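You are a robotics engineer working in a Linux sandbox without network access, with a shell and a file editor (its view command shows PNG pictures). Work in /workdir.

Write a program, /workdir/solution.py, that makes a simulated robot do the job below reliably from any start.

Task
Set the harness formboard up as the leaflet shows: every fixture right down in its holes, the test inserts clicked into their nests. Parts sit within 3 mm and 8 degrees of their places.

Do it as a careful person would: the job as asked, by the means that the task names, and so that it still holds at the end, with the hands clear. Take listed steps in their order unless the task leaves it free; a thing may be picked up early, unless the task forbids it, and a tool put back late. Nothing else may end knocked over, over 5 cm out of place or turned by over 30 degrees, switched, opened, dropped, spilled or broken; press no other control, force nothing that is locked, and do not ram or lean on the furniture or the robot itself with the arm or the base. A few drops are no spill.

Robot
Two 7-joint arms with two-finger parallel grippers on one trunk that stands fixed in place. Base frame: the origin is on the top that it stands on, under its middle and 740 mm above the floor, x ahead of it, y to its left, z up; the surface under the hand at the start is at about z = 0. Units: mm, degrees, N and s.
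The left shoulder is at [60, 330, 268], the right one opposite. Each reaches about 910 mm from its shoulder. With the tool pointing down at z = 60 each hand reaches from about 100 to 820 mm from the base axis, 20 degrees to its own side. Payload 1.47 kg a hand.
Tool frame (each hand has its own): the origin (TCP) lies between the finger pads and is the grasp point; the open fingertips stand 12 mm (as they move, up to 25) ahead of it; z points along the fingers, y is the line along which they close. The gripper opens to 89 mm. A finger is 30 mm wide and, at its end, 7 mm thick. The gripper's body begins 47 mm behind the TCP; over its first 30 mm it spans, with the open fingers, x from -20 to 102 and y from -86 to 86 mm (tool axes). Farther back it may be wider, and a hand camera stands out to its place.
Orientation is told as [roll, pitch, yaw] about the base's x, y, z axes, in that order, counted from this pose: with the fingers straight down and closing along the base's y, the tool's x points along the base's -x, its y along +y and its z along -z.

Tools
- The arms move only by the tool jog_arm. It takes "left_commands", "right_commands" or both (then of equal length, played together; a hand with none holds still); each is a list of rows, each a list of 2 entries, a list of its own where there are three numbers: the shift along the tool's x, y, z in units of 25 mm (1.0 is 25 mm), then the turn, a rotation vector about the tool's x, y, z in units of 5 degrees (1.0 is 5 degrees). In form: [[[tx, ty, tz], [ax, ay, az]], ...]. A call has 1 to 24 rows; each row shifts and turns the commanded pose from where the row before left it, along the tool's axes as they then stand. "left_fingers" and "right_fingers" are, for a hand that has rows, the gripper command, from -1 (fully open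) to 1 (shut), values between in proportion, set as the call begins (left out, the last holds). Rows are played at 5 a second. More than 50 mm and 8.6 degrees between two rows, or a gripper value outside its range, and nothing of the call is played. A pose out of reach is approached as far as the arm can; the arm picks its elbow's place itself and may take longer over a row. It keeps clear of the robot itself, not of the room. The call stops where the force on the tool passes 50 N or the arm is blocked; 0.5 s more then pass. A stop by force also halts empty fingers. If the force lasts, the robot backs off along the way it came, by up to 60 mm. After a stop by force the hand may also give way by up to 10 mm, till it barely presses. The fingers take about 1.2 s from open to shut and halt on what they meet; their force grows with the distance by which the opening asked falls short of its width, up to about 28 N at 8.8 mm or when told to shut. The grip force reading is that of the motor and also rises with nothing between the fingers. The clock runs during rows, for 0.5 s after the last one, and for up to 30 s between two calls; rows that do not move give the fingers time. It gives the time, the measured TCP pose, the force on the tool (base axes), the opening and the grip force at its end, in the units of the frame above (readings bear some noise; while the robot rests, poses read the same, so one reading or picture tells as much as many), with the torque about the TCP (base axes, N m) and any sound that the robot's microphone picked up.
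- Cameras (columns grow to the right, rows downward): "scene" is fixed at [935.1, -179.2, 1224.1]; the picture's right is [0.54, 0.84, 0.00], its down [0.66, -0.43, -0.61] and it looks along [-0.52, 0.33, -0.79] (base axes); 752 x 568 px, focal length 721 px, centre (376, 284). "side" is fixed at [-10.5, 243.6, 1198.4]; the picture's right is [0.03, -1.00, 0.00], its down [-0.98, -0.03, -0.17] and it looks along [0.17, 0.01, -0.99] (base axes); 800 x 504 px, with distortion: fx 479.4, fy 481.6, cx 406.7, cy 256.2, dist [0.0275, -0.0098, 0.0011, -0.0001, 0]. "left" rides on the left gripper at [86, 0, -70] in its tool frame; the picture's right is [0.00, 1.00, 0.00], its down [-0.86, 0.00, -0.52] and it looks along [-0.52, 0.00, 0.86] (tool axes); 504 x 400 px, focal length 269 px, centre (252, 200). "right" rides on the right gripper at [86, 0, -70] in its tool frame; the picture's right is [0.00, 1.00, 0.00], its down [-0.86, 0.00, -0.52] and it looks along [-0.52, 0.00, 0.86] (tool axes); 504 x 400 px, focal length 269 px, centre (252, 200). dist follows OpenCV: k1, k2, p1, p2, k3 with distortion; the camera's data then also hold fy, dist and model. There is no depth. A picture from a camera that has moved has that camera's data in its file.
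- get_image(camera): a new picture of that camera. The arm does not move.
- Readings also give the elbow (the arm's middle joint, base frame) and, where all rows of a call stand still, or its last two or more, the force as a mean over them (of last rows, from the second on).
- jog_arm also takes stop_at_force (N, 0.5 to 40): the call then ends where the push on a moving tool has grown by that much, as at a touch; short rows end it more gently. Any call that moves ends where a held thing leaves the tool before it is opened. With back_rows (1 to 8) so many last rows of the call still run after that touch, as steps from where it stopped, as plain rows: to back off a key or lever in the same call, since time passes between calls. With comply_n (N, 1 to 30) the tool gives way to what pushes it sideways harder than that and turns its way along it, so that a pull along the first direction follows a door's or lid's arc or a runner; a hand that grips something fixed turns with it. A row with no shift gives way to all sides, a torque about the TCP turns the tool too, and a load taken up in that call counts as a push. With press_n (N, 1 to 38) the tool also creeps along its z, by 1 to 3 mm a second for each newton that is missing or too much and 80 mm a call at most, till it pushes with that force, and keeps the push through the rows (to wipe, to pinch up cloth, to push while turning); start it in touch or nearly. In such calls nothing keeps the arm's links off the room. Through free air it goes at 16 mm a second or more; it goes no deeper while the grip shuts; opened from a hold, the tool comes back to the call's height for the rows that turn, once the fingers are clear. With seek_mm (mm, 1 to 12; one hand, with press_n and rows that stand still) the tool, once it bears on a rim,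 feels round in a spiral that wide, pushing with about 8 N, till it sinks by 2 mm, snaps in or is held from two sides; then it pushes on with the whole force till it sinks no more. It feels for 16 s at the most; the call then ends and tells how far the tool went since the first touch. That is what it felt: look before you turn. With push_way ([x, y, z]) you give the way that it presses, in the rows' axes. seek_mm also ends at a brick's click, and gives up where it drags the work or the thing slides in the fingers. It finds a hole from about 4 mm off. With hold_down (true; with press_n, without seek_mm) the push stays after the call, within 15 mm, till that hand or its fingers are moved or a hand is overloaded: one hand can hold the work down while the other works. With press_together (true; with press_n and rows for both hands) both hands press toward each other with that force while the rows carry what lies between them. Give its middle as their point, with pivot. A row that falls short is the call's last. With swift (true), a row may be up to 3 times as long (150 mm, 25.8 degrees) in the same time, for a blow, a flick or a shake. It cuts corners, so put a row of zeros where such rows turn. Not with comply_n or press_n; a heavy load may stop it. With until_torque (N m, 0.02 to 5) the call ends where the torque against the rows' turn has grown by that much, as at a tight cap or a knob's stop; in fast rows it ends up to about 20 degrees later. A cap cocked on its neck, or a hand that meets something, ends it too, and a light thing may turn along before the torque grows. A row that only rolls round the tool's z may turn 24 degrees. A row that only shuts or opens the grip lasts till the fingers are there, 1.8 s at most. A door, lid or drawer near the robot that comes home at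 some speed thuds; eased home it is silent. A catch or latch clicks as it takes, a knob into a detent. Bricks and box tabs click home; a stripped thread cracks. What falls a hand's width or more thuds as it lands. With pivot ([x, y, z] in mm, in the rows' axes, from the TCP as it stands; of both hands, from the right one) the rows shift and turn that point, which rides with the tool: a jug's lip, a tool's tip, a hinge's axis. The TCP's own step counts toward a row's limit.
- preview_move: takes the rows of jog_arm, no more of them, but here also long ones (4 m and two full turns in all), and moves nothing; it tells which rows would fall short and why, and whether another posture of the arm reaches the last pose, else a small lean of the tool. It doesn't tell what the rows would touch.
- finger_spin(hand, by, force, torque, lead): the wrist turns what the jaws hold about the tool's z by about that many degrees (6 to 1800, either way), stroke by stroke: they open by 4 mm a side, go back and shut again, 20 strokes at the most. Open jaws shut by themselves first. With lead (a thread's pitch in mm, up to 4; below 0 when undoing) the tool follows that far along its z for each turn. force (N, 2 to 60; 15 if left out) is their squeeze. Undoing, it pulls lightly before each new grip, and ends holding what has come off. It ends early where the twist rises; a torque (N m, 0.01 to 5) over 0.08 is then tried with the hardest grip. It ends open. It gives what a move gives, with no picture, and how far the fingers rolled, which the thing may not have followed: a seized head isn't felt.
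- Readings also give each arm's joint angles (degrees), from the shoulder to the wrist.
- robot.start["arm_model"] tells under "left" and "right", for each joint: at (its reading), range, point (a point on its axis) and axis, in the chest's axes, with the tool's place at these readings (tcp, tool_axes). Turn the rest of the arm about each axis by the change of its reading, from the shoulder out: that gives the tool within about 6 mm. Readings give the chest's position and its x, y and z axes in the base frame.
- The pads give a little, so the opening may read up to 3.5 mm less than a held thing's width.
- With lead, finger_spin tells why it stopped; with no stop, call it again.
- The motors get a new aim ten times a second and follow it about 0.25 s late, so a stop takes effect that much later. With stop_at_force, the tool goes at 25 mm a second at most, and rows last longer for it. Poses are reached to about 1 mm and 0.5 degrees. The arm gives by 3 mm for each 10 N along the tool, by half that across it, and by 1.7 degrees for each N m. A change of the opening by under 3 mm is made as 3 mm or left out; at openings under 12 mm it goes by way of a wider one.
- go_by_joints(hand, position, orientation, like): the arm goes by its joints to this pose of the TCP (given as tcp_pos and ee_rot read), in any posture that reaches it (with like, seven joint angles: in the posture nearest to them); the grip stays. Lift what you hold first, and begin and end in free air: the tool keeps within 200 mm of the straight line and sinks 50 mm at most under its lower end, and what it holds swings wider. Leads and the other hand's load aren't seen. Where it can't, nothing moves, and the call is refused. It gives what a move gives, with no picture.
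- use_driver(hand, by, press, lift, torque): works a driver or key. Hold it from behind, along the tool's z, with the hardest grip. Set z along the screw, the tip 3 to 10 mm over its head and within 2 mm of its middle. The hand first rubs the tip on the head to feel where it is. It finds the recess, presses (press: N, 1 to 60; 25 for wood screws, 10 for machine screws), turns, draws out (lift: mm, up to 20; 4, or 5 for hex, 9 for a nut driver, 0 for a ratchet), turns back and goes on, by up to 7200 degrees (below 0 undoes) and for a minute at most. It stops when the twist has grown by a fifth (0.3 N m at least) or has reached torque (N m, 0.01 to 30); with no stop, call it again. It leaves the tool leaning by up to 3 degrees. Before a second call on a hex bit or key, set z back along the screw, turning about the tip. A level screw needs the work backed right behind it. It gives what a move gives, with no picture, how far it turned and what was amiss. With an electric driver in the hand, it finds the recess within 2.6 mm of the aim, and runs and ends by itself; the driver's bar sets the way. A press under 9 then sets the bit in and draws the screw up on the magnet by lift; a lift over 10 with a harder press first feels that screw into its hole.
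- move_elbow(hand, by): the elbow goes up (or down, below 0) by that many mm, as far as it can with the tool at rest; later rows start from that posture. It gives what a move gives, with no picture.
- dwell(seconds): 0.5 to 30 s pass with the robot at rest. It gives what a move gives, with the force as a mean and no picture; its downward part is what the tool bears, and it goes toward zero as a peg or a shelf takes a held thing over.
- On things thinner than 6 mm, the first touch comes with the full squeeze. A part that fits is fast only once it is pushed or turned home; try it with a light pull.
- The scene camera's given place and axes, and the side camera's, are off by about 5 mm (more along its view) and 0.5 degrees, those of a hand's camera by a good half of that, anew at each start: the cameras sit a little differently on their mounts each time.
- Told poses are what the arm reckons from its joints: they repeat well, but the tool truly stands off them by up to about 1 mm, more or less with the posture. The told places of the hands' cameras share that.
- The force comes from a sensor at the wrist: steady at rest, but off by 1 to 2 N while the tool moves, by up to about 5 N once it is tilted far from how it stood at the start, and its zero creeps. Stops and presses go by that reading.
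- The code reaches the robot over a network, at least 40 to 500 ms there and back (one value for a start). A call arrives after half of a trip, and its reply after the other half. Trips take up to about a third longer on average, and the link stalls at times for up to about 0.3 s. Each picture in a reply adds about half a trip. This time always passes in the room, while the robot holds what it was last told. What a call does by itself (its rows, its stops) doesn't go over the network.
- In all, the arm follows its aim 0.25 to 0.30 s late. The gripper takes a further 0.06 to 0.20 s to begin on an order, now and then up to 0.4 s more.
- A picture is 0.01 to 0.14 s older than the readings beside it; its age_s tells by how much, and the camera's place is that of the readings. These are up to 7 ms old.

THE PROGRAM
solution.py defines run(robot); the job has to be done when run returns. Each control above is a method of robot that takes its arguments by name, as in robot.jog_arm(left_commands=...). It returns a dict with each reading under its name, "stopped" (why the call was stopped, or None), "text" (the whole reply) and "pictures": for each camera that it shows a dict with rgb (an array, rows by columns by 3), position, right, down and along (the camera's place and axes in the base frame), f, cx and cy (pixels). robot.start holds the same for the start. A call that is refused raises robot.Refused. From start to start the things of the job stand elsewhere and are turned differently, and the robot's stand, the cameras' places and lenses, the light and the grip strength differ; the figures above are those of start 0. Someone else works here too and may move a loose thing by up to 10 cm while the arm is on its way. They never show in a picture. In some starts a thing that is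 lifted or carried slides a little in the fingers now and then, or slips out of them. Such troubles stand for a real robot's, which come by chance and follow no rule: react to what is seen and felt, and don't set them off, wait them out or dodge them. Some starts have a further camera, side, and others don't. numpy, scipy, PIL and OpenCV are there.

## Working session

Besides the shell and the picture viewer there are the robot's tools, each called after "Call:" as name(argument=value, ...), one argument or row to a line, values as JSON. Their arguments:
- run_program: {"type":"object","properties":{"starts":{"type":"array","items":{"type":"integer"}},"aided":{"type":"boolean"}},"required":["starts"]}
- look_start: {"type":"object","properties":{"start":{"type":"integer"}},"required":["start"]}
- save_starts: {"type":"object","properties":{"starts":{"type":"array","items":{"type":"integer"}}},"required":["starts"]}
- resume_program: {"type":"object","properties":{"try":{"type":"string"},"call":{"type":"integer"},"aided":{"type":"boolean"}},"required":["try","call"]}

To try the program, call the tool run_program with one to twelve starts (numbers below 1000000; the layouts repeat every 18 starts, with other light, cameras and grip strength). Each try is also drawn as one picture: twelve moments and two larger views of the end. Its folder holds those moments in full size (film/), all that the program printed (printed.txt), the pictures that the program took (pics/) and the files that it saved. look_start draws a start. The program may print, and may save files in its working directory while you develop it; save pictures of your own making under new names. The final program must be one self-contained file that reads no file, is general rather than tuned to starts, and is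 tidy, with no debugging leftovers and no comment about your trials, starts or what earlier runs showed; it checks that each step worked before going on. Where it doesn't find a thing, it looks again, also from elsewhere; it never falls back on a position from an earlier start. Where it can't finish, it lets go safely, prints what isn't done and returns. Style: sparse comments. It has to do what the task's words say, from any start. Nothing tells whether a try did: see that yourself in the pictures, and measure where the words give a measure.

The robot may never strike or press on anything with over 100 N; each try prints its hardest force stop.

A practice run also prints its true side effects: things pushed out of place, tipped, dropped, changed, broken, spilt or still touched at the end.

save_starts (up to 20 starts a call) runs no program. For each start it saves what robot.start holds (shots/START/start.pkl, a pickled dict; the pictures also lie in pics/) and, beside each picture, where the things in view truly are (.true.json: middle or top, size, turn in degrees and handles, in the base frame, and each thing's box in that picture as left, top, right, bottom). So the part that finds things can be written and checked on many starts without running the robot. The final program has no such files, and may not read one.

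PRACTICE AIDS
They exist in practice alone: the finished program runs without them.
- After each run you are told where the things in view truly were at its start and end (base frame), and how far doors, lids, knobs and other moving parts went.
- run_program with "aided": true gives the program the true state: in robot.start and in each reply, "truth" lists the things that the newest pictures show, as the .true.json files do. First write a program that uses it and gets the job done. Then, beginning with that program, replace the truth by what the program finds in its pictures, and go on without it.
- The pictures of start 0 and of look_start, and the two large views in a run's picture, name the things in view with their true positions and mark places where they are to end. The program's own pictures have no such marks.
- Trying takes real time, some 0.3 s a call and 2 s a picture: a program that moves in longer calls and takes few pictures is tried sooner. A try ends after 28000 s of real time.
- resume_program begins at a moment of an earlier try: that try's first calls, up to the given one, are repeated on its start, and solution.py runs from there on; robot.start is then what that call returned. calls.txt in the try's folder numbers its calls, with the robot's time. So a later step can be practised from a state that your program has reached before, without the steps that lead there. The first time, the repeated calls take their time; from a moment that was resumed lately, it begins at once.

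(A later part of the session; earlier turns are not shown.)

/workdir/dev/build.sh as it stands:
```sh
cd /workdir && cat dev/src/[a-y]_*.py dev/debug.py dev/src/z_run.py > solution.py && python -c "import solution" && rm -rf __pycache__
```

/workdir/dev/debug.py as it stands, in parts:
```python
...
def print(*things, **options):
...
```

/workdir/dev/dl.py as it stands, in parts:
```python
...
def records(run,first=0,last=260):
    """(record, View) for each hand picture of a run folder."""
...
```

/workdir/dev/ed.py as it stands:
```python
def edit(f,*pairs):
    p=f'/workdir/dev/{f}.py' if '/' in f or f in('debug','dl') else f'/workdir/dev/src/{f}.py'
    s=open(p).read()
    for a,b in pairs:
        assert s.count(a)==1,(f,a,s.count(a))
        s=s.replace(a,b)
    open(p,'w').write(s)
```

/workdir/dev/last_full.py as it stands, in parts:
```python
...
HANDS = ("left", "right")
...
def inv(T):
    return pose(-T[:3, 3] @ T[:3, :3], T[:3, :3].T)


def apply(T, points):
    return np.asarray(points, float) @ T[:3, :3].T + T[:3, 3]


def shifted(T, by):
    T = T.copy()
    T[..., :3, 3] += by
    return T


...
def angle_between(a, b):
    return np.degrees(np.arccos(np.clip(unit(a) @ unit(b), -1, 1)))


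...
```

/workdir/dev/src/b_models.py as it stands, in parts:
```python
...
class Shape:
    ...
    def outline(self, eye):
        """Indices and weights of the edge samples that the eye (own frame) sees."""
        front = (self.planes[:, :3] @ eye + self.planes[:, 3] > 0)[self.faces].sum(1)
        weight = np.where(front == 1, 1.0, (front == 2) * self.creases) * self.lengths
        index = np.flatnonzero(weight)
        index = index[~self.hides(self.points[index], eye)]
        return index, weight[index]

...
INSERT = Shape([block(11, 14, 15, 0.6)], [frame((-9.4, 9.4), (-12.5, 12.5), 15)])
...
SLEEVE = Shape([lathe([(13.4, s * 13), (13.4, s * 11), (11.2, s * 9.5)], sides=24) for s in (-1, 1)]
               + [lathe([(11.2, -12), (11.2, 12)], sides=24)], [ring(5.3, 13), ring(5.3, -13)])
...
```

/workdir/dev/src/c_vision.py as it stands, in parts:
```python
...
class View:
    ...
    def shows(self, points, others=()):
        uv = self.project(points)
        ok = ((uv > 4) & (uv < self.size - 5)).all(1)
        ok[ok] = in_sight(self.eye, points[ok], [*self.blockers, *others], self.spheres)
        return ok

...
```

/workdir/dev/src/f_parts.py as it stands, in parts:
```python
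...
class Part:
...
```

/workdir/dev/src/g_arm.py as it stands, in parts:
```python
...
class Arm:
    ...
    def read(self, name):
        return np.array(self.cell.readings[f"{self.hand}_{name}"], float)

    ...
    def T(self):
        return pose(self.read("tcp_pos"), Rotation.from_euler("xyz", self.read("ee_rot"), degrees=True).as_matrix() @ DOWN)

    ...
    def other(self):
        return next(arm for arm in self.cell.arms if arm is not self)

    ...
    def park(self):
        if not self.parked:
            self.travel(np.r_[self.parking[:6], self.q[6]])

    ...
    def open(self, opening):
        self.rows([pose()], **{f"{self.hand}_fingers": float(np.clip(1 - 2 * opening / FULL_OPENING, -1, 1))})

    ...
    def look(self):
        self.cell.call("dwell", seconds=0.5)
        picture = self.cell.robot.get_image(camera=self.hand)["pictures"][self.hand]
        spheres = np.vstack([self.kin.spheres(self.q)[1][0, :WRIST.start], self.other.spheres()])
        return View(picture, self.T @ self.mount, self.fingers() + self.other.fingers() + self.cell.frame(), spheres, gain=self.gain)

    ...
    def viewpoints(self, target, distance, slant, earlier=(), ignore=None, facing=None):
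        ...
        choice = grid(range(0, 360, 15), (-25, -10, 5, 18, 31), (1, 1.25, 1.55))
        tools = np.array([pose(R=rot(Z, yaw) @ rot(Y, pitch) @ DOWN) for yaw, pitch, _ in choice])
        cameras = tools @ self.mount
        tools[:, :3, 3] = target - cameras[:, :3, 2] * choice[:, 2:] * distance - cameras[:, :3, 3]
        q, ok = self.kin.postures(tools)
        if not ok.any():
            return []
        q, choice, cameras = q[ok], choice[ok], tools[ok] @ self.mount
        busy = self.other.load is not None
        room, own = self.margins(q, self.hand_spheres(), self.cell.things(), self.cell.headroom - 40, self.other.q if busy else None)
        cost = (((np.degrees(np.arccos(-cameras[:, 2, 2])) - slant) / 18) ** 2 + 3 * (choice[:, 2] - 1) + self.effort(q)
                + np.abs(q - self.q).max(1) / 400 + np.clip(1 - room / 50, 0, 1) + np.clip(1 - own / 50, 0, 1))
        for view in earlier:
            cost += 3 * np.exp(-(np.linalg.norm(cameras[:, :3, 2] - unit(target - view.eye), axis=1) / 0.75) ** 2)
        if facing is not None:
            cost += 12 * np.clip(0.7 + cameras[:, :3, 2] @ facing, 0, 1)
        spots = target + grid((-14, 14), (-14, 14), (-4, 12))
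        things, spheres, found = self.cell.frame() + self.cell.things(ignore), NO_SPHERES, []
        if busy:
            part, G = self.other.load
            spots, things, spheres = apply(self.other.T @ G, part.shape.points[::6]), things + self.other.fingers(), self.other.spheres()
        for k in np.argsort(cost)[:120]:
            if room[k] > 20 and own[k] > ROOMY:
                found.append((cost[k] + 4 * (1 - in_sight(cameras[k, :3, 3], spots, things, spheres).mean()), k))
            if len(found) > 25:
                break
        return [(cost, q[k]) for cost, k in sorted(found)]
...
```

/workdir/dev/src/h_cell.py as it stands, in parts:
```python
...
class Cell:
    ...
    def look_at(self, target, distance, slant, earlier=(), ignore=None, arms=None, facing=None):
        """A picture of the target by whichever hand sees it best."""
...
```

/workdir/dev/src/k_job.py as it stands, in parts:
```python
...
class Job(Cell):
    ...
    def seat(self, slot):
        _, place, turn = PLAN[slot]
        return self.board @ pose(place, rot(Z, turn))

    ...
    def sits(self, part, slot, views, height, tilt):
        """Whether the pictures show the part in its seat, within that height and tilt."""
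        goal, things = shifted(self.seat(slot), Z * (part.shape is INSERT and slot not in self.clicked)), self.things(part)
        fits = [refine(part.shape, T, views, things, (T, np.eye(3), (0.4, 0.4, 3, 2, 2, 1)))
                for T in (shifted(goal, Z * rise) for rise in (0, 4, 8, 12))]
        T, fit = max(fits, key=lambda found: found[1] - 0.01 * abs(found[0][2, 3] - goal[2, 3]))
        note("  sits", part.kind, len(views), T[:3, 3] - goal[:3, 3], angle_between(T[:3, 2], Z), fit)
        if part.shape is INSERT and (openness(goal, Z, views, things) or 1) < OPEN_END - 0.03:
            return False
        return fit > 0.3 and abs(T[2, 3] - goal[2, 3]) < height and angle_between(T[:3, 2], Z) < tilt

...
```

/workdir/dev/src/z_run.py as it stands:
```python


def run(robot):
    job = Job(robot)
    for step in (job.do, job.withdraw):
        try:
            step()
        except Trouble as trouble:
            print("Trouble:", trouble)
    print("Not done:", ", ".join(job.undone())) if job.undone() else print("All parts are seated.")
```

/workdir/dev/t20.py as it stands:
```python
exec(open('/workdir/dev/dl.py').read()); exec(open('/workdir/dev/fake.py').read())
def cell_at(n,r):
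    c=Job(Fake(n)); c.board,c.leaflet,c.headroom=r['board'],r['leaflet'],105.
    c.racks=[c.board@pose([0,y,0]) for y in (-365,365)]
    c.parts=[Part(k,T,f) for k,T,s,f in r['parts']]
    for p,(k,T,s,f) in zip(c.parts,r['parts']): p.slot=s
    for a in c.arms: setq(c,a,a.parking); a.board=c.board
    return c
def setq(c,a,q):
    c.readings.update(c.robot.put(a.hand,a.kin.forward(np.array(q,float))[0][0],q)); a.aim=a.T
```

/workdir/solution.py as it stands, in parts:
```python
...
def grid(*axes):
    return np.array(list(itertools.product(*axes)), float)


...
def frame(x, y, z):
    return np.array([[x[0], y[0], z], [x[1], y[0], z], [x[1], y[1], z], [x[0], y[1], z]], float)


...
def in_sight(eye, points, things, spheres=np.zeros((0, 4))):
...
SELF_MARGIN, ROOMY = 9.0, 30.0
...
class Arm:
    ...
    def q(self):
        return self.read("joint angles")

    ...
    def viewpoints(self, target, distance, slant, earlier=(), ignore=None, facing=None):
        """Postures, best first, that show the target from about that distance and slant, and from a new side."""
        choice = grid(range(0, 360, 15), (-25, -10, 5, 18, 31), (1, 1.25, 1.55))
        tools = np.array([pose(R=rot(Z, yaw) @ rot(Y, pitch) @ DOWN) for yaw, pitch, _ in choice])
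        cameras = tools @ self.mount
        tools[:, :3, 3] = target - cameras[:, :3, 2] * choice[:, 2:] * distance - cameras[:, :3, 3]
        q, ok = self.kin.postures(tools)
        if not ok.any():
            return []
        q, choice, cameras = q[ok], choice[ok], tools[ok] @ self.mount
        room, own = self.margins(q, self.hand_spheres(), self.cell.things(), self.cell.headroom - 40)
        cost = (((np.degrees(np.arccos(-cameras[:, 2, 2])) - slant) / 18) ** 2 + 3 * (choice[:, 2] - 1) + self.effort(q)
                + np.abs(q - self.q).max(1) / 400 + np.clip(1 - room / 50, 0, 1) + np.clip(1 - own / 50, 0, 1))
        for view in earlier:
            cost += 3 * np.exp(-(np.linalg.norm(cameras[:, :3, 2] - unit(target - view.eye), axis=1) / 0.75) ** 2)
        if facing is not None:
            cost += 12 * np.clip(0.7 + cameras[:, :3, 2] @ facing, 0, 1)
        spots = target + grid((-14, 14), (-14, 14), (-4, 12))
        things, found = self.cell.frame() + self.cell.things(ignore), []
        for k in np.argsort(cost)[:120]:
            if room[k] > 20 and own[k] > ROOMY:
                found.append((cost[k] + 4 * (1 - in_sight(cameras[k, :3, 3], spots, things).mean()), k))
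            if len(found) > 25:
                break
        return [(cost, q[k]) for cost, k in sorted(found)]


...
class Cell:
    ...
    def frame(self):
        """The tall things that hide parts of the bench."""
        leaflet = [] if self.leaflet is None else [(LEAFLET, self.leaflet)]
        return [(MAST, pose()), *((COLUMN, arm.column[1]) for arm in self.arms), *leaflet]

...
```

View /workdir/dev/v/a.png

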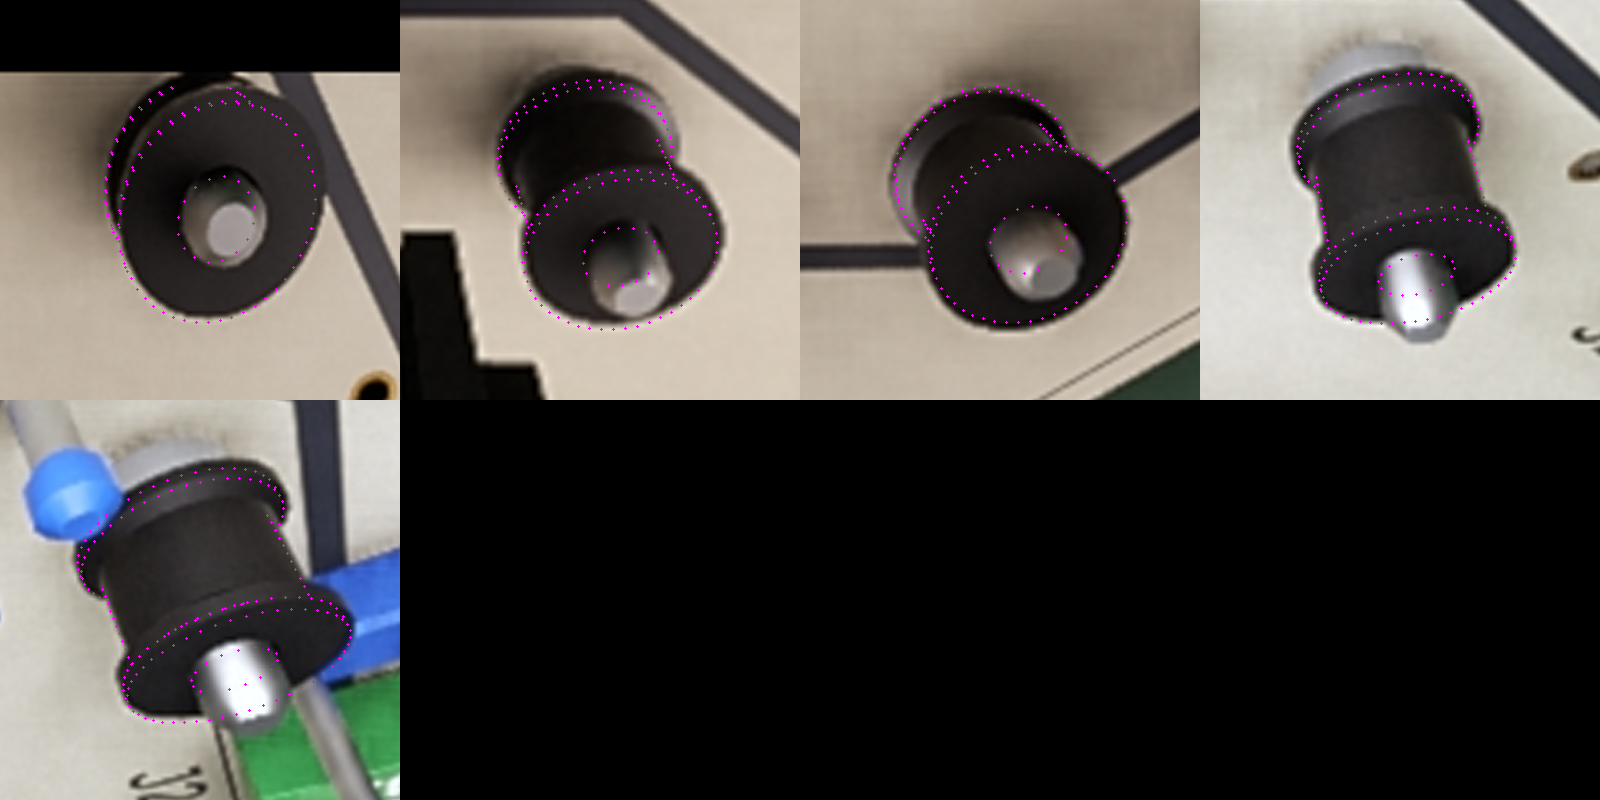

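```bash
cd /workdir; python - <<'E'
exec(open('dev/ed.py').read())
edit('k_job',('''        goal, things = shifted(self.seat(slot), Z * (part.shape is INSERT and slot not in self.clicked)), self.things(part)
''','''        # An insert stands proud until it has clicked, and the black sleeve looks nearer than it is.
        proud = {INSERT: slot not in self.clicked, SLEEVE: 1.2}.get(part.shape, 0)
        goal, things = shifted(self.seat(slot), Z * proud), self.things(part)
'''))
E
cat > /tmp/v14.py <<'E'
exec(open('/workdir/dev/t20.py').read())
note=lambda *a:None
for n in map(int,sys.argv[1:]):
    R=[r for r in records(f'017_start{n}',999,170) if r['load']][::3]; out=[]
    for r in R:
        c=cell_at(n,r); a=c.arms[HANDS.index(r['hand'])]; setq(c,a,r['q']); c.readings[a.hand+'_width']=c.robot.o[a.hand+'_width']=r['opening']
        part=Part(r['load'][0],a.T@r['load'][1],1); a.load=(part,r['load'][1]); t=time.time()
        own=a.look(); v=c.look_at(part.place,210,55,[own],arms=[a.other])
        if v:
            idx,w=part.shape.outline(apply(inv(part.T),v.eye)); vis=v.shows(apply(part.T,part.shape.points[idx]),c.things()).mean()
            k=c.robot.n; a.other.park()
            out.append(f"{part.kind[-4:]} d{np.linalg.norm(v.eye-part.place):.0f} a{angle_between(v.eye-part.place,own.eye-part.place):.0f} v{vis:.1f} n{c.robot.n-3}")
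        else: out.append(part.kind+' NONE')
    print(n,' | '.join(out),flush=True)
E
(python /tmp/v14.py 4 12 & python /tmp/v14.py 1 6; wait)
```

```text
1 nest d263 a98 v1.0 n6 | nest d326 a81 v0.7 n8 | sert d262 a99 v0.7 n10 | sert d263 a100 v0.7 n9 | sert d262 a99 v0.7 n10 | sert d262 a97 v0.7 n10 | sert d210 a138 v0.9 n8 | sert d210 a140 v1.0 n6 | post d262 a82 v0.4 n8 | post d210 a113 v0.9 n10 | eeve d262 a101 v0.6 n15 | fork d325 a102 v0.7 n10 | fork d262 a103 v0.9 n8 | fork d210 a130 v0.8 n8 | fork d262 a83 v0.6 n8 | fork d210 a135 v0.9 n8
4 nest d263 a97 v0.8 n14 | green nest NONE | sert d210 a122 v0.8 n11 | insert NONE | sert d210 a90 v0.5 n8 | post d263 a83 v0.4 n4 | eeve d263 a46 v0.3 n10 | fork d263 a102 v1.0 n6 | fork d210 a76 v0.9 n8 | fork d263 a47 v0.4 n11 | fork d262 a100 v0.6 n4 | fork d210 a118 v0.8 n11
6 nest d262 a98 v1.0 n8 | nest d210 a110 v0.9 n10 | sert d262 a74 v0.4 n10 | sert d210 a91 v0.3 n10 | post d262 a108 v0.7 n10 | post d210 a135 v0.7 n6 | post d263 a66 v0.4 n8 | post d262 a67 v0.7 n8
12 nest d262 a98 v0.8 n10 | nest d263 a94 v0.7 n8 | sert d210 a73 v1.0 n8 | sert d210 a99 v0.5 n8 | sert d263 a55 v0.2 n10 | post d262 a104 v0.8 n11 | eeve d262 a100 v1.0 n13 | eeve d263 a99 v1.0 n13 | eeve d326 a99 v0.6 n13 | fork d326 a27 v0.9 n12 | fork d262 a103 v1.0 n8 | fork d262 a81 v0.5 n10 | fork d263 a107 v0.9 n8
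```

```bash
cd /workdir; python - <<'E'
exec(open('dev/ed.py').read())
edit('g_arm',('''        busy = self.other.load is not None
''',''),('''        choice = grid(range(0, 360, 15), (-25, -10, 5, 18, 31), (1, 1.25, 1.55))
''','''        busy = self.other.load is not None
        choice = grid(range(0, 360, 15), (-25, -10, 5, 18, 31) + (44,) * busy, (1, 1.25, 1.55) + (1.9,) * busy)
'''),('''self.cell.things(ignore), NO_SPHERES, []
''','''self.cell.things(ignore), NO_SPHERES
'''),('things, spheres, found = self.cell.frame()','things, spheres = self.cell.frame()'),
('''        for k in np.argsort(cost)[:120]:
            if room[k] > 20 and own[k] > ROOMY:
                found.append((cost[k] + 4 * (1 - in_sight(cameras[k, :3, 3], spots, things, spheres).mean()), k))
            if len(found) > 25:
                break
        return [(cost, q[k]) for cost, k in sorted(found)]
''','''        usable = [k for k in np.argsort(cost) if room[k] > 20 and own[k] > ROOMY][:25 + 50 * busy]
        for k in usable:
            cost[k] += (4 + 4 * busy) * (1 - in_sight(cameras[k, :3, 3], spots, things, spheres).mean())
        return [(cost[k], q[k]) for k in sorted(usable, key=cost.__getitem__)]
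'''))
E
(python /tmp/v14.py 4  & python /tmp/v14.py 6; wait); sh dev/build.sh; python -m pyflakes solution.py 2>/dev/null | head
```

```text
6 nest d262 a98 v1.0 n8 | nest d210 a110 v0.9 n10 | sert d399 a94 v0.7 n8 | sert d210 a91 v0.3 n10 | post d262 a108 v0.7 n10 | post d210 a143 v0.7 n8 | post d263 a13 v0.7 n4 | post d262 a67 v0.7 n8
4 nest d263 a97 v0.8 n14 | nest d399 a29 v0.6 n11 | sert d210 a122 v0.8 n11 | insert NONE | sert d210 a90 v0.5 n8 | post d263 a83 v0.4 n4 | eeve d262 a36 v0.5 n11 | fork d263 a102 v1.0 n6 | fork d210 a76 v0.9 n8 | fork d263 a47 v0.4 n11 | fork d326 a87 v0.8 n4 | fork d210 a118 v0.8 n11
```

```bash
cd /workdir; python - <<'E'
exec(open('dev/ed.py').read())
edit('g_arm',('''            cost += 3 * np.exp(''','''            cost += (3 + 5 * busy) * np.exp('''))
E
sh dev/build.sh; python -c "import solution" && echo ok; du -sh runs; df -h . | tail -1
```

```text
ok
1.8G	runs
/dev/vda        252G  3.3G   78G   5% /
```

Call:
run_program(
  starts=[20,21,23,24,26,27,28,29,31,32,34,35],
)

```text
start 20: the program ran to its end; ended at 1663 s after 950 calls; force stops 0; side effects: none; picture: runs/018_start20/film.png
truly, at the start (base frame, mm): orange routing fork middle [190.0, 359.0, 32.0], turned 83.0 degrees; orange routing fork middle [406.0, 566.0, 32.0], turned -65.0 degrees; blue routing fork middle [569.0, 437.0, 32.0], turned 26.0 degrees; blue routing fork middle [459.0, 424.0, 32.0], turned -45.0 degrees; blue routing fork middle [397.0, 620.0, 32.0], turned 82.0 degrees; blue routing fork middle [151.0, 459.0, 32.0], turned 174.0 degrees; corner post middle [269.0, 356.0, 21.0], turned -67.0 degrees; corner sleeve middle [350.0, -402.0, 13.0], turned -95.0 degrees; corner post middle [418.0, 368.0, 29.0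], turned -76.0 degrees; corner sleeve middle [472.0, -183.0, 13.0], turned 87.0 degrees; red connector nest middle [350.0, -225.0, 20.0], turned -90.0 degrees; green connector nest middle [187.0, -284.0, 15.0], turned -107.0 degrees; yellow connector nest middle [295.0, -225.0, 20.0], turned -90.0 degrees; test insert middle [408.0, -390.0, 11.0], turned -84.0 degrees; test insert middle [258.0, -392.0, 11.0], turned 9.0 degrees; test insert middle [333.0, -300.0, 27.0], turned -83.0 degrees
truly, at the end (base frame, mm): orange routing fork middle [325.0, 225.0, 48.0], turned 89.0 degrees; orange routing fork middle [325.0, 160.0, 48.0], turned -90.0 degrees; blue routing fork middle [290.0, 65.0, 48.0], turned -128.0 degrees; blue routing fork middle [250.0, -40.0, 48.0], turned -90.0 degrees; blue routing fork middle [400.0, -40.0, 48.0], turned -90.0 degrees; blue routing fork middle [361.0, 65.0, 48.0], turned 128.0 degrees; corner post middle [272.0, 9.0, 45.0], turned -105.0 degrees; corner sleeve middle [272.0, 9.0, 51.0], turned 41.0 degrees; corner post middle [379.0, 8.0, 45.0], turned 32.0 degrees; corner sleeve middle [379.0, 9.0, 51.0], turned -125.0 degrees; red connector nest middle [325.0, 300.0, 32.0], turned 90.0 degrees; green connector nest middle [400.0, -103.0, 32.0], turned -90.0 degrees; yellow connector nest middle [250.0, -103.0, 32.0], turned -90.0 degrees; test insert middle [400.0, -108.0, 52.0], turned 90.0 degrees; test insert middle [325.0, 305.0, 52.0], turned -90.0 degrees; test insert middle [250.0, -108.0, 52.0], turned 90.0 degrees
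All parts are seated.

start 21: the program ran to its end; ended at 1676 s after 816 calls; force stops 0; side effects: none; picture: runs/018_start21/film.png
truly, at the start (base frame, mm): orange routing fork middle [462.0, 713.0, 32.0], turned -71.0 degrees; orange routing fork middle [163.0, 734.0, 8.0], turned 145.0 degrees; blue routing fork middle [472.0, 564.0, 32.0], turned -179.0 degrees; blue routing fork middle [126.0, 580.0, 32.0], turned 161.0 degrees; blue routing fork middle [108.0, 760.0, 32.0], turned 78.0 degrees; blue routing fork middle [569.0, 622.0, 32.0], turned -132.0 degrees; corner post middle [368.0, 823.0, 29.0], turned 33.0 degrees; corner sleeve middle [403.0, -29.0, 29.0], turned 97.0 degrees; corner post middle [343.0, 556.0, 29.0], turned -31.0 degrees; corner sleeve middle [345.0, -200.0, 13.0], turned -68.0 degrees; red connector nest middle [350.0, -25.0, 20.0], turned -90.0 degrees; green connector nest middle [240.0, -25.0, 20.0], turned -90.0 degrees; yellow connector nest middle [295.0, -25.0, 20.0], turned -90.0 degrees; test insert middle [420.0, -191.0, 11.0], turned 162.0 degrees; test insert middle [255.0, -93.0, 27.0], turned 113.0 degrees; test insert middle [367.0, -102.0, 27.0], turned -95.0 degrees
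truly, at the end (base frame, mm): orange routing fork middle [325.0, 360.0, 48.0], turned -90.0 degrees; orange routing fork middle [325.0, 425.0, 48.0], turned 90.0 degrees; blue routing fork middle [361.0, 265.0, 48.0], turned 128.0 degrees; blue routing fork middle [289.0, 265.0, 48.0], turned 52.0 degrees; blue routing fork middle [400.0, 160.0, 48.0], turned -91.0 degrees; blue routing fork middle [250.0, 160.0, 48.0], turned -90.0 degrees; corner post middle [379.0, 208.0, 45.0], turned -2.0 degrees; corner sleeve middle [271.0, 208.0, 51.0], turned -162.0 degrees; corner post middle [271.0, 208.0, 45.0], turned -152.0 degrees; corner sleeve middle [378.0, 209.0, 51.0], turned -26.0 degrees; red connector nest middle [325.0, 500.0, 32.0], turned 90.0 degrees; green connector nest middle [400.0, 97.0, 32.0], turned -89.0 degrees; yellow connector nest middle [250.0, 97.0, 32.0], turned -90.0 degrees; test insert middle [400.0, 92.0, 52.0], turned -89.0 degrees; test insert middle [250.0, 92.0, 52.0], turned 90.0 degrees; test insert middle [325.0, 505.0, 52.0], turned 90.0 degrees
All parts are seated.

start 23: the program ran to its end; ended at 1465 s after 868 calls; force stops 0; side effects: none; picture: runs/018_start23/film.png
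truly, at the start (base frame, mm): orange routing fork middle [442.0, -101.0, 32.0], turned 72.0 degrees; orange routing fork middle [22.0, -180.0, 32.0], turned 94.0 degrees; blue routing fork middle [264.0, 282.0, 32.0], turned -27.0 degrees; blue routing fork middle [203.0, 254.0, 32.0], turned 21.0 degrees; blue routing fork middle [49.0, -77.0, 32.0], turned -9.0 degrees; blue routing fork middle [56.0, 213.0, 32.0], turned 78.0 degrees; corner post middle [403.0, 195.0, 29.0], turned 166.0 degrees; corner sleeve middle [193.0, -732.0, 13.0], turned -1.0 degrees; corner post middle [60.0, 108.0, 29.0], turned -168.0 degrees; corner sleeve middle [376.0, -743.0, 13.0], turned -111.0 degrees; red connector nest middle [300.0, -575.0, 20.0], turned -90.0 degrees; green connector nest middle [190.0, -575.0, 20.0], turned -90.0 degrees; yellow connector nest middle [245.0, -575.0, 20.0], turned -90.0 degrees; test insert middle [267.0, -727.0, 11.0], turned -144.0 degrees; test insert middle [107.0, -589.0, 11.0], turned 93.0 degrees; test insert middle [236.0, -640.0, 27.0], turned -138.0 degrees
truly, at the end (base frame, mm): orange routing fork middle [275.0, -125.0, 48.0], turned -89.0 degrees; orange routing fork middle [275.0, -190.0, 48.0], turned 90.0 degrees; blue routing fork middle [311.0, -285.0, 48.0], turned -51.0 degrees; blue routing fork middle [350.0, -390.0, 48.0], turned 90.0 degrees; blue routing fork middle [239.0, -285.0, 48.0], turned 52.0 degrees; blue routing fork middle [200.0, -390.0, 48.0], turned 90.0 degrees; corner post middle [221.0, -342.0, 45.0], turned 159.0 degrees; corner sleeve middle [220.0, -341.0, 51.0], turned -66.0 degrees; corner post middle [329.0, -342.0, 45.0], turned 72.0 degrees; corner sleeve middle [329.0, -341.0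, 51.0], turned -35.0 degrees; red connector nest middle [275.0, -50.0, 32.0], turned 90.0 degrees; green connector nest middle [350.0, -453.0, 32.0], turned -90.0 degrees; yellow connector nest middle [200.0, -453.0, 32.0], turned -90.0 degrees; test insert middle [350.0, -458.0, 52.0], turned -90.0 degrees; test insert middle [275.0, -45.0, 52.0], turned -90.0 degrees; test insert middle [200.0, -458.0, 52.0], turned -90.0 degrees
All parts are seated.

start 24: the program ran to its end; ended at 1807 s after 978 calls; force stops 0; side effects: none; picture: runs/018_start24/film.png
truly, at the start (base frame, mm): orange routing fork middle [150.0, 44.0, 32.0], turned -151.0 degrees; orange routing fork middle [147.0, 113.0, 32.0], turned 17.0 degrees; blue routing fork middle [65.0, 156.0, 32.0], turned 173.0 degrees; blue routing fork middle [258.0, 435.0, 32.0], turned -34.0 degrees; blue routing fork middle [524.0, 241.0, 32.0], turned -169.0 degrees; blue routing fork middle [273.0, 394.0, 8.0], turned 90.0 degrees; corner post middle [496.0, 282.0, 9.0], turned 87.0 degrees; corner sleeve middle [478.0, -137.0, 13.0], turned -62.0 degrees; corner post middle [102.0, 214.0, 29.0], turned 16.0 degrees; corner sleeve middle [187.0, -522.0, 13.0], turned -33.0 degrees; red connector nest middle [447.0, -362.0, 17.0], turned -175.0 degrees; green connector nest middle [240.0, -425.0, 20.0], turned -90.0 degrees; yellow connector nest middle [309.0, -369.0, 19.0], turned -24.0 degrees; test insert middle [326.0, -446.0, 27.0], turned -94.0 degrees; test insert middle [240.0, -510.0, 31.0], turned -90.0 degrees; test insert middle [331.0, -507.0, 31.0], turned -120.0 degrees
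truly, at the end (base frame, mm): orange routing fork middle [325.0, -40.0, 48.0], turned 90.0 degrees; orange routing fork middle [325.0, 25.0, 48.0], turned 90.0 degrees; blue routing fork middle [360.0, -135.0, 48.0], turned -52.0 degrees; blue routing fork middle [290.0, -135.0, 48.0], turned -128.0 degrees; blue routing fork middle [400.0, -240.0, 48.0], turned 90.0 degrees; blue routing fork middle [250.0, -240.0, 48.0], turned -90.0 degrees; corner post middle [271.0, -192.0, 45.0], turned 105.0 degrees; corner sleeve middle [272.0, -191.0, 51.0], turned 8.0 degrees; corner post middle [379.0, -192.0, 45.0], turned 44.0 degrees; corner sleeve middle [379.0, -191.0, 51.0], turned 38.0 degrees; red connector nest middle [325.0, 100.0, 32.0], turned 91.0 degrees; green connector nest middle [400.0, -303.0, 32.0], turned -90.0 degrees; yellow connector nest middle [250.0, -303.0, 32.0], turned -90.0 degrees; test insert middle [325.0, 105.0, 52.0], turned -89.0 degrees; test insert middle [250.0, -308.0, 52.0], turned -90.0 degrees; test insert middle [400.0, -308.0, 52.0], turned -90.0 degrees
All parts are seated.

start 26: the program ran to its end; ended at 5024 s after 2682 calls; force stops 0; side effects: none; picture: runs/018_start26/film.png
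truly, at the start (base frame, mm): orange routing fork middle [502.0, 664.0, 32.0], turned -126.0 degrees; orange routing fork middle [513.0, 365.0, 32.0], turned 94.0 degrees; blue routing fork middle [325.0, 717.0, 32.0], turned 27.0 degrees; blue routing fork middle [364.0, 452.0, 32.0], turned -79.0 degrees; blue routing fork middle [148.0, 565.0, 32.0], turned 41.0 degrees; blue routing fork middle [162.0, 396.0, 32.0], turned -107.0 degrees; corner post middle [126.0, 681.0, 29.0], turned -151.0 degrees; corner sleeve middle [478.0, -60.0, 13.0], turned -3.0 degrees; corner post middle [235.0, 465.0, 29.0], turned -22.0 degrees; corner sleeve middle [156.0, -220.0, 13.0], turned -61.0 degrees; red connector nest middle [350.0, -125.0, 20.0], turned -90.0 degrees; green connector nest middle [240.0, -125.0, 20.0], turned -90.0 degrees; yellow connector nest middle [295.0, -125.0, 20.0], turned -90.0 degrees; test insert middle [356.0, -281.0, 11.0], turned 123.0 degrees; test insert middle [183.0, -291.0, 11.0], turned -3.0 degrees; test insert middle [266.0, -293.0, 11.0], turned -140.0 degrees
truly, at the end (base frame, mm): orange routing fork middle [325.0, 325.0, 48.0], turned -90.0 degrees; orange routing fork middle [325.0, 260.0, 48.0], turned 90.0 degrees; blue routing fork middle [361.0, 165.0, 48.0], turned -51.0 degrees; blue routing fork middle [289.0, 165.0, 48.0], turned -129.0 degrees; blue routing fork middle [250.0, 60.0, 48.0], turned -90.0 degrees; blue routing fork middle [400.0, 60.0, 48.0], turned 90.0 degrees; corner post middle [379.0, 108.0, 45.0], turned 71.0 degrees; corner sleeve middle [271.0, 108.0, 51.0], turned 151.0 degrees; corner post middle [271.0, 108.0, 45.0], turned -73.0 degrees; corner sleeve middle [379.0, 109.0, 51.0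], turned -96.0 degrees; red connector nest middle [325.0, 400.0, 32.0], turned 90.0 degrees; green connector nest middle [400.0, -3.0, 32.0], turned -90.0 degrees; yellow connector nest middle [250.0, -3.0, 32.0], turned -90.0 degrees; test insert middle [250.0, -8.0, 52.0], turned -90.0 degrees; test insert middle [400.0, -8.0, 52.0], turned -90.0 degrees; test insert middle [325.0, 405.0, 52.0], turned 91.0 degrees
Not done: post

start 27: the program ran to its end; ended at 1417 s after 823 calls; force stops 0; side effects: none; picture: runs/018_start27/film.png
truly, at the start (base frame, mm): orange routing fork middle [344.0, 330.0, 32.0], turned -148.0 degrees; orange routing fork middle [508.0, 163.0, 32.0], turned -100.0 degrees; blue routing fork middle [453.0, 149.0, 32.0], turned -160.0 degrees; blue routing fork middle [127.0, -110.0, 32.0], turned 143.0 degrees; blue routing fork middle [74.0, 140.0, 32.0], turned 65.0 degrees; blue routing fork middle [129.0, 76.0, 32.0], turned 14.0 degrees; corner post middle [616.0, 74.0, 29.0], turned 116.0 degrees; corner sleeve middle [188.0, -599.0, 13.0], turned -111.0 degrees; corner post middle [452.0, 90.0, 29.0], turned 32.0 degrees; corner sleeve middle [157.0, -468.0, 13.0], turned 98.0 degrees; red connector nest middle [462.0, -582.0, 15.0], turned 65.0 degrees; green connector nest middle [240.0, -525.0, 20.0], turned -90.0 degrees; yellow connector nest middle [295.0, -525.0, 20.0], turned -90.0 degrees; test insert middle [363.0, -688.0, 14.0], turned -30.0 degrees; test insert middle [239.0, -690.0, 11.0], turned 138.0 degrees; test insert middle [280.0, -602.0, 27.0], turned 32.0 degrees
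truly, at the end (base frame, mm): orange routing fork middle [325.0, -140.0, 48.0], turned 91.0 degrees; orange routing fork middle [325.0, -75.0, 48.0], turned -90.0 degrees; blue routing fork middle [250.0, -340.0, 48.0], turned 90.0 degrees; blue routing fork middle [290.0, -235.0, 48.0], turned -128.0 degrees; blue routing fork middle [400.0, -339.0, 48.0], turned -90.0 degrees; blue routing fork middle [360.0, -235.0, 48.0], turned -52.0 degrees; corner post middle [271.0, -292.0, 45.0], turned -26.0 degrees; corner sleeve middle [380.0, -291.0, 51.0], turned -63.0 degrees; corner post middle [380.0, -291.0, 45.0], turned 148.0 degrees; corner sleeve middle [270.0, -292.0, 51.0], turned -179.0 degrees; red connector nest middle [325.0, 1.0, 32.0], turned 90.0 degrees; green connector nest middle [400.0, -403.0, 32.0], turned -90.0 degrees; yellow connector nest middle [251.0, -403.0, 32.0], turned -90.0 degrees; test insert middle [251.0, -408.0, 52.0], turned -91.0 degrees; test insert middle [400.0, -408.0, 52.0], turned 89.0 degrees; test insert middle [325.0, 6.0, 52.0], turned 90.0 degrees
All parts are seated.

start 28: the program ran to its end; ended at 5076 s after 2578 calls; force stops 0; side effects: none; picture: runs/018_start28/film.png
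truly, at the start (base frame, mm): orange routing fork middle [434.0, 160.0, 8.0], turned -29.0 degrees; orange routing fork middle [181.0, 11.0, 32.0], turned -2.0 degrees; blue routing fork middle [267.0, 4.0, 21.0], turned 95.0 degrees; blue routing fork middle [3.0, 145.0, 32.0], turned 75.0 degrees; blue routing fork middle [379.0, 267.0, 32.0], turned -157.0 degrees; blue routing fork middle [450.0, 10.0, 32.0], turned -14.0 degrees; corner post middle [343.0, 6.0, 21.0], turned -78.0 degrees; corner sleeve middle [267.0, -645.0, 29.0], turned 92.0 degrees; corner post middle [5.0, -95.0, 29.0], turned -34.0 degrees; corner sleeve middle [394.0, -512.0, 13.0], turned -116.0 degrees; red connector nest middle [300.0, -575.0, 20.0], turned -90.0 degrees; green connector nest middle [190.0, -575.0, 20.0], turned -90.0 degrees; yellow connector nest middle [245.0, -575.0, 20.0], turned -90.0 degrees; test insert middle [425.0, -699.0, 14.0], turned -14.0 degrees; test insert middle [195.0, -730.0, 11.0], turned -59.0 degrees; test insert middle [278.0, -728.0, 11.0], turned 151.0 degrees
truly, at the end (base frame, mm): orange routing fork middle [275.0, -125.0, 48.0], turned 90.0 degrees; orange routing fork middle [275.0, -190.0, 48.0], turned -90.0 degrees; blue routing fork middle [350.0, -390.0, 48.0], turned -90.0 degrees; blue routing fork middle [200.0, -390.0, 48.0], turned 90.0 degrees; blue routing fork middle [311.0, -285.0, 48.0], turned 129.0 degrees; blue routing fork middle [240.0, -285.0, 48.0], turned 52.0 degrees; corner post middle [330.0, -341.0, 45.0], turned -165.0 degrees; corner sleeve middle [220.0, -342.0, 51.0], turned 154.0 degrees; corner post middle [221.0, -341.0, 45.0], turned 44.0 degrees; corner sleeve middle [330.0, -341.0, 51.0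], turned 130.0 degrees; red connector nest middle [275.0, -50.0, 32.0], turned 90.0 degrees; green connector nest middle [350.0, -453.0, 32.0], turned -90.0 degrees; yellow connector nest middle [200.0, -453.0, 32.0], turned -90.0 degrees; test insert middle [275.0, -45.0, 52.0], turned -90.0 degrees; test insert middle [308.0, -655.0, 31.0], turned 90.0 degrees; test insert middle [350.0, -456.0, 55.0], turned -90.0 degrees
Not done: insert, insert

start 29: the program ran to its end; ended at 5069 s after 2364 calls; force stops 0; side effects: none; picture: runs/018_start29/film.png
truly, at the start (base frame, mm): orange routing fork middle [178.0, 454.0, 8.0], turned 66.0 degrees; orange routing fork middle [189.0, 193.0, 32.0], turned 101.0 degrees; blue routing fork middle [111.0, 132.0, 32.0], turned -48.0 degrees; blue routing fork middle [219.0, 589.0, 32.0], turned -73.0 degrees; blue routing fork middle [301.0, 525.0, 32.0], turned -105.0 degrees; blue routing fork middle [400.0, 571.0, 32.0], turned 77.0 degrees; corner post middle [456.0, 568.0, 29.0], turned 140.0 degrees; corner sleeve middle [156.0, -84.0, 13.0], turned 151.0 degrees; corner post middle [475.0, 177.0, 29.0], turned 10.0 degrees; corner sleeve middle [332.0, -415.0, 13.0], turned 0.0 degrees; red connector nest middle [400.0, -218.0, 15.0], turned -177.0 degrees; green connector nest middle [240.0, -275.0, 20.0], turned -90.0 degrees; yellow connector nest middle [321.0, -217.0, 15.0], turned -1.0 degrees; test insert middle [391.0, -457.0, 11.0], turned 73.0 degrees; test insert middle [296.0, -333.0, 27.0], turned -55.0 degrees; test insert middle [387.0, -325.0, 27.0], turned -75.0 degrees
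truly, at the end (base frame, mm): orange routing fork middle [178.0, 454.0, 8.0], turned 66.0 degrees; orange routing fork middle [325.0, 175.0, 48.0], turned 89.0 degrees; blue routing fork middle [290.0, 15.0, 48.0], turned 51.0 degrees; blue routing fork middle [250.0, -90.0, 48.0], turned -90.0 degrees; blue routing fork middle [400.0, -90.0, 48.0], turned 90.0 degrees; blue routing fork middle [361.0, 15.0, 48.0], turned -52.0 degrees; corner post middle [379.0, -41.0, 45.0], turned -103.0 degrees; corner sleeve middle [379.0, -41.0, 51.0], turned -139.0 degrees; corner post middle [271.0, -42.0, 45.0], turned -88.0 degrees; corner sleeve middle [271.0, -41.0, 51.0], turned 28.0 degrees; red connector nest middle [325.0, 250.0, 32.0], turned 89.0 degrees; green connector nest middle [400.0, -153.0, 32.0], turned -90.0 degrees; yellow connector nest middle [250.0, -153.0, 32.0], turned -90.0 degrees; test insert middle [250.0, -158.0, 52.0], turned -90.0 degrees; test insert middle [400.0, -158.0, 52.0], turned 90.0 degrees; test insert middle [325.0, 255.0, 52.0], turned -91.0 degrees
Not done: orange fork

start 31: the program crashed; ended at 1053 s after 617 calls; force stops 0; side effects: none; picture: runs/018_start31/film.png
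truly, at the start (base frame, mm): orange routing fork middle [91.0, 53.0, 32.0], turned -150.0 degrees; orange routing fork middle [351.0, 316.0, 32.0], turned 55.0 degrees; blue routing fork middle [381.0, 66.0, 32.0], turned -113.0 degrees; blue routing fork middle [388.0, 303.0, 8.0], turned -86.0 degrees; blue routing fork middle [77.0, 155.0, 8.0], turned 5.0 degrees; blue routing fork middle [508.0, 11.0, 32.0], turned -166.0 degrees; corner post middle [154.0, 161.0, 9.0], turned 103.0 degrees; corner sleeve middle [163.0, -442.0, 13.0], turned 66.0 degrees; corner post middle [245.0, 264.0, 29.0], turned 120.0 degrees; corner sleeve middle [455.0, -627.0, 13.0], turned -165.0 degrees; red connector nest middle [350.0, -525.0, 20.0], turned -90.0 degrees; green connector nest middle [176.0, -561.0, 16.0], turned -49.0 degrees; yellow connector nest middle [295.0, -525.0, 20.0], turned -90.0 degrees; test insert middle [369.0, -703.0, 11.0], turned 44.0 degrees; test insert middle [154.0, -641.0, 11.0], turned -27.0 degrees; test insert middle [264.0, -674.0, 11.0], turned 99.0 degrees
truly, at the end (base frame, mm): orange routing fork middle [91.0, 53.0, 32.0], turned -150.0 degrees; orange routing fork middle [351.0, 316.0, 32.0], turned 55.0 degrees; blue routing fork middle [381.0, 66.0, 32.0], turned -113.0 degrees; blue routing fork middle [388.0, 303.0, 8.0], turned -86.0 degrees; blue routing fork middle [77.0, 155.0, 8.0], turned 5.0 degrees; blue routing fork middle [508.0, 11.0, 32.0], turned -166.0 degrees; corner post middle [154.0, 161.0, 9.0], turned 103.0 degrees; corner sleeve middle [163.0, -442.0, 13.0], turned 66.0 degrees; corner post middle [245.0, 264.0, 29.0], turned 120.0 degrees; corner sleeve middle [455.0, -627.0, 13.0], turned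 -165.0 degrees; red connector nest middle [325.0, 0.0, 32.0], turned 90.0 degrees; green connector nest middle [400.0, -403.0, 32.0], turned -90.0 degrees; yellow connector nest middle [251.0, -403.0, 32.0], turned -90.0 degrees; test insert middle [251.0, -408.0, 52.0], turned -90.0 degrees; test insert middle [325.0, 5.0, 52.0], turned 90.0 degrees; test insert middle [400.0, -406.0, 55.0], turned -90.0 degrees
Traceback (most recent call last):
  File "solution.py", line 2120, in run
    step()
    ~~~~^^
  File "solution.py", line 2023, in do
    self.fill(kind)
    ~~~~~~~~~^^^^^^
  File "solution.py", line 1993, in fill
    self.find_lost()
    ~~~~~~~~~~~~~~^^
  File "solution.py", line 1974, in find_lost
    self.survey([part.kind], part.place)
    ~~~~~~~~~~~^^^^^^^^^^^^^^^^^^^^^^^^^
  File "solution.py", line 1311, in survey
    chart.add(view)
    ~~~~~~~~~^^^^^^
  File "solution.py", line 758, in add
    shade = sample(view.shade(), view.project(self.points[index] - 11 * Z)[None])[0] if len(index) else 0
            ~~~~~~^^^^^^^^^^^^^^^^^^^^^^^^^^^^^^^^^^^^^^^^^^^^^^^^^^^^^^^^^^^^^^^
  File "solution.py", line 271, in sample
    return cv2.remap(image, uv, None, cv2.INTER_LINEAR, borderMode=cv2.BORDER_REPLICATE)
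           ~~~~~~~~~^^^^^^^^^^^^^^^^^^^^^^^^^^^^^^^^^^^^^^^^^^^^^^^^^^^^^^^^^^^^^^^^^^^^
cv2.error: OpenCV(4.12.0) /io/opencv/modules/imgproc/src/imgwarp.cpp:1713: error: (-215:Assertion failed) dst.cols < SHRT_MAX && dst.rows < SHRT_MAX && src.cols < SHRT_MAX && src.rows < SHRT_MAX in function 'remap'

start 32: the program ran to its end; ended at 5052 s after 2563 calls; force stops 0; side effects: none; picture: runs/018_start32/film.png
truly, at the start (base frame, mm): orange routing fork middle [259.0, 314.0, 32.0], turned -20.0 degrees; orange routing fork middle [100.0, -33.0, 32.0], turned -59.0 degrees; blue routing fork middle [307.0, 68.0, 32.0], turned -104.0 degrees; blue routing fork middle [479.0, -8.0, 32.0], turned -19.0 degrees; blue routing fork middle [533.0, 149.0, 32.0], turned -121.0 degrees; blue routing fork middle [493.0, 215.0, 8.0], turned 37.0 degrees; corner post middle [80.0, 149.0, 29.0], turned -14.0 degrees; corner sleeve middle [455.0, -300.0, 13.0], turned -128.0 degrees; corner post middle [421.0, 268.0, 29.0], turned 56.0 degrees; corner sleeve middle [190.0, -387.0, 13.0], turned 15.0 degrees; red connector nest middle [466.0, -527.0, 15.0], turned -44.0 degrees; green connector nest middle [240.0, -525.0, 20.0], turned -90.0 degrees; yellow connector nest middle [295.0, -525.0, 20.0], turned -90.0 degrees; test insert middle [351.0, -682.0, 14.0], turned -63.0 degrees; test insert middle [234.0, -627.0, 27.0], turned 145.0 degrees; test insert middle [309.0, -605.0, 31.0], turned -117.0 degrees
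truly, at the end (base frame, mm): orange routing fork middle [325.0, -140.0, 48.0], turned 90.0 degrees; orange routing fork middle [29.0, -58.0, 19.0], turned -74.0 degrees; blue routing fork middle [250.0, -340.0, 48.0], turned 90.0 degrees; blue routing fork middle [361.0, -235.0, 48.0], turned 129.0 degrees; blue routing fork middle [400.0, -340.0, 48.0], turned -90.0 degrees; blue routing fork middle [290.0, -235.0, 48.0], turned 52.0 degrees; corner post middle [379.0, -292.0, 45.0], turned 45.0 degrees; corner sleeve middle [379.0, -292.0, 51.0], turned -2.0 degrees; corner post middle [271.0, -292.0, 45.0], turned -126.0 degrees; corner sleeve middle [272.0, -292.0, 51.0], turned 44.0 degrees; red connector nest middle [325.0, 0.0, 32.0], turned 90.0 degrees; green connector nest middle [400.0, -403.0, 32.0], turned -90.0 degrees; yellow connector nest middle [250.0, -403.0, 32.0], turned -90.0 degrees; test insert middle [296.0, -740.0, 15.0], turned 30.0 degrees; test insert middle [401.0, -406.0, 55.0], turned -90.0 degrees; test insert middle [325.0, 5.0, 52.0], turned -90.0 degrees
Not done: insert, insert, orange fork

start 34: the program ran to its end; ended at 1679 s after 890 calls; force stops 0; side effects: none; picture: runs/018_start34/film.png
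truly, at the start (base frame, mm): orange routing fork middle [287.0, 356.0, 32.0], turned 72.0 degrees; orange routing fork middle [269.0, 611.0, 32.0], turned -25.0 degrees; blue routing fork middle [474.0, 325.0, 8.0], turned 150.0 degrees; blue routing fork middle [156.0, 195.0, 32.0], turned 3.0 degrees; blue routing fork middle [104.0, 436.0, 32.0], turned 162.0 degrees; blue routing fork middle [450.0, 469.0, 32.0], turned -5.0 degrees; corner post middle [511.0, 438.0, 29.0], turned 158.0 degrees; corner sleeve middle [349.0, -160.0, 13.0], turned 103.0 degrees; corner post middle [361.0, 625.0, 29.0], turned -135.0 degrees; corner sleeve middle [502.0, -310.0, 13.0], turned -64.0 degrees; red connector nest middle [350.0, -225.0, 20.0], turned -90.0 degrees; green connector nest middle [240.0, -225.0, 20.0], turned -90.0 degrees; yellow connector nest middle [295.0, -225.0, 20.0], turned -90.0 degrees; test insert middle [385.0, -310.0, 27.0], turned -48.0 degrees; test insert middle [258.0, -399.0, 11.0], turned -65.0 degrees; test insert middle [308.0, -305.0, 27.0], turned 98.0 degrees
truly, at the end (base frame, mm): orange routing fork middle [325.0, 225.0, 48.0], turned 90.0 degrees; orange routing fork middle [325.0, 160.0, 48.0], turned -89.0 degrees; blue routing fork middle [400.0, -39.0, 48.0], turned 90.0 degrees; blue routing fork middle [289.0, 65.0, 48.0], turned 52.0 degrees; blue routing fork middle [250.0, -40.0, 48.0], turned -90.0 degrees; blue routing fork middle [361.0, 65.0, 48.0], turned -51.0 degrees; corner post middle [271.0, 9.0, 45.0], turned 15.0 degrees; corner sleeve middle [379.0, 9.0, 51.0], turned -146.0 degrees; corner post middle [379.0, 8.0, 45.0], turned 74.0 degrees; corner sleeve middle [271.0, 8.0, 51.0], turned 40.0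 degrees; red connector nest middle [325.0, 300.0, 32.0], turned 90.0 degrees; green connector nest middle [400.0, -103.0, 32.0], turned -90.0 degrees; yellow connector nest middle [250.0, -103.0, 32.0], turned -90.0 degrees; test insert middle [400.0, -108.0, 52.0], turned 90.0 degrees; test insert middle [325.0, 305.0, 52.0], turned -89.0 degrees; test insert middle [250.0, -108.0, 52.0], turned 89.0 degrees
All parts are seated.

start 35: the program ran to its end; ended at 2054 s after 1047 calls; force stops 0; side effects: none; picture: runs/018_start35/film.png
truly, at the start (base frame, mm): orange routing fork middle [527.0, 321.0, 32.0], turned -176.0 degrees; orange routing fork middle [426.0, 567.0, 32.0], turned -116.0 degrees; blue routing fork middle [148.0, 155.0, 32.0], turned 103.0 degrees; blue routing fork middle [340.0, 361.0, 32.0], turned -40.0 degrees; blue routing fork middle [349.0, 570.0, 32.0], turned -151.0 degrees; blue routing fork middle [80.0, 435.0, 32.0], turned -127.0 degrees; corner post middle [498.0, 409.0, 29.0], turned 63.0 degrees; corner sleeve middle [214.0, -407.0, 13.0], turned 83.0 degrees; corner post middle [562.0, 473.0, 29.0], turned -87.0 degrees; corner sleeve middle [463.0, -310.0, 13.0], turned -88.0 degrees; red connector nest middle [350.0, -225.0, 20.0], turned -90.0 degrees; green connector nest middle [148.0, -167.0, 16.0], turned 17.0 degrees; yellow connector nest middle [288.0, -164.0, 16.0], turned -180.0 degrees; test insert middle [364.0, -284.0, 27.0], turned -82.0 degrees; test insert middle [252.0, -260.0, 27.0], turned -67.0 degrees; test insert middle [303.0, -292.0, 31.0], turned -91.0 degrees
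truly, at the end (base frame, mm): orange routing fork middle [325.0, 226.0, 48.0], turned 90.0 degrees; orange routing fork middle [325.0, 160.0, 48.0], turned 90.0 degrees; blue routing fork middle [400.0, -39.0, 48.0], turned 90.0 degrees; blue routing fork middle [250.0, -40.0, 48.0], turned 90.0 degrees; blue routing fork middle [360.0, 65.0, 48.0], turned -52.0 degrees; blue routing fork middle [289.0, 65.0, 48.0], turned -128.0 degrees; corner post middle [379.0, 8.0, 45.0], turned 116.0 degrees; corner sleeve middle [379.0, 8.0, 51.0], turned 171.0 degrees; corner post middle [271.0, 8.0, 45.0], turned -135.0 degrees; corner sleeve middle [271.0, 8.0, 51.0], turned 79.0 degrees; red connector nest middle [325.0, 300.0, 32.0], turned 90.0 degrees; green connector nest middle [400.0, -103.0, 32.0], turned -90.0 degrees; yellow connector nest middle [250.0, -103.0, 32.0], turned -90.0 degrees; test insert middle [250.0, -108.0, 52.0], turned 90.0 degrees; test insert middle [325.0, 305.0, 52.0], turned -90.0 degrees; test insert middle [400.0, -108.0, 52.0], turned -90.0 degrees
All parts are seated.
```

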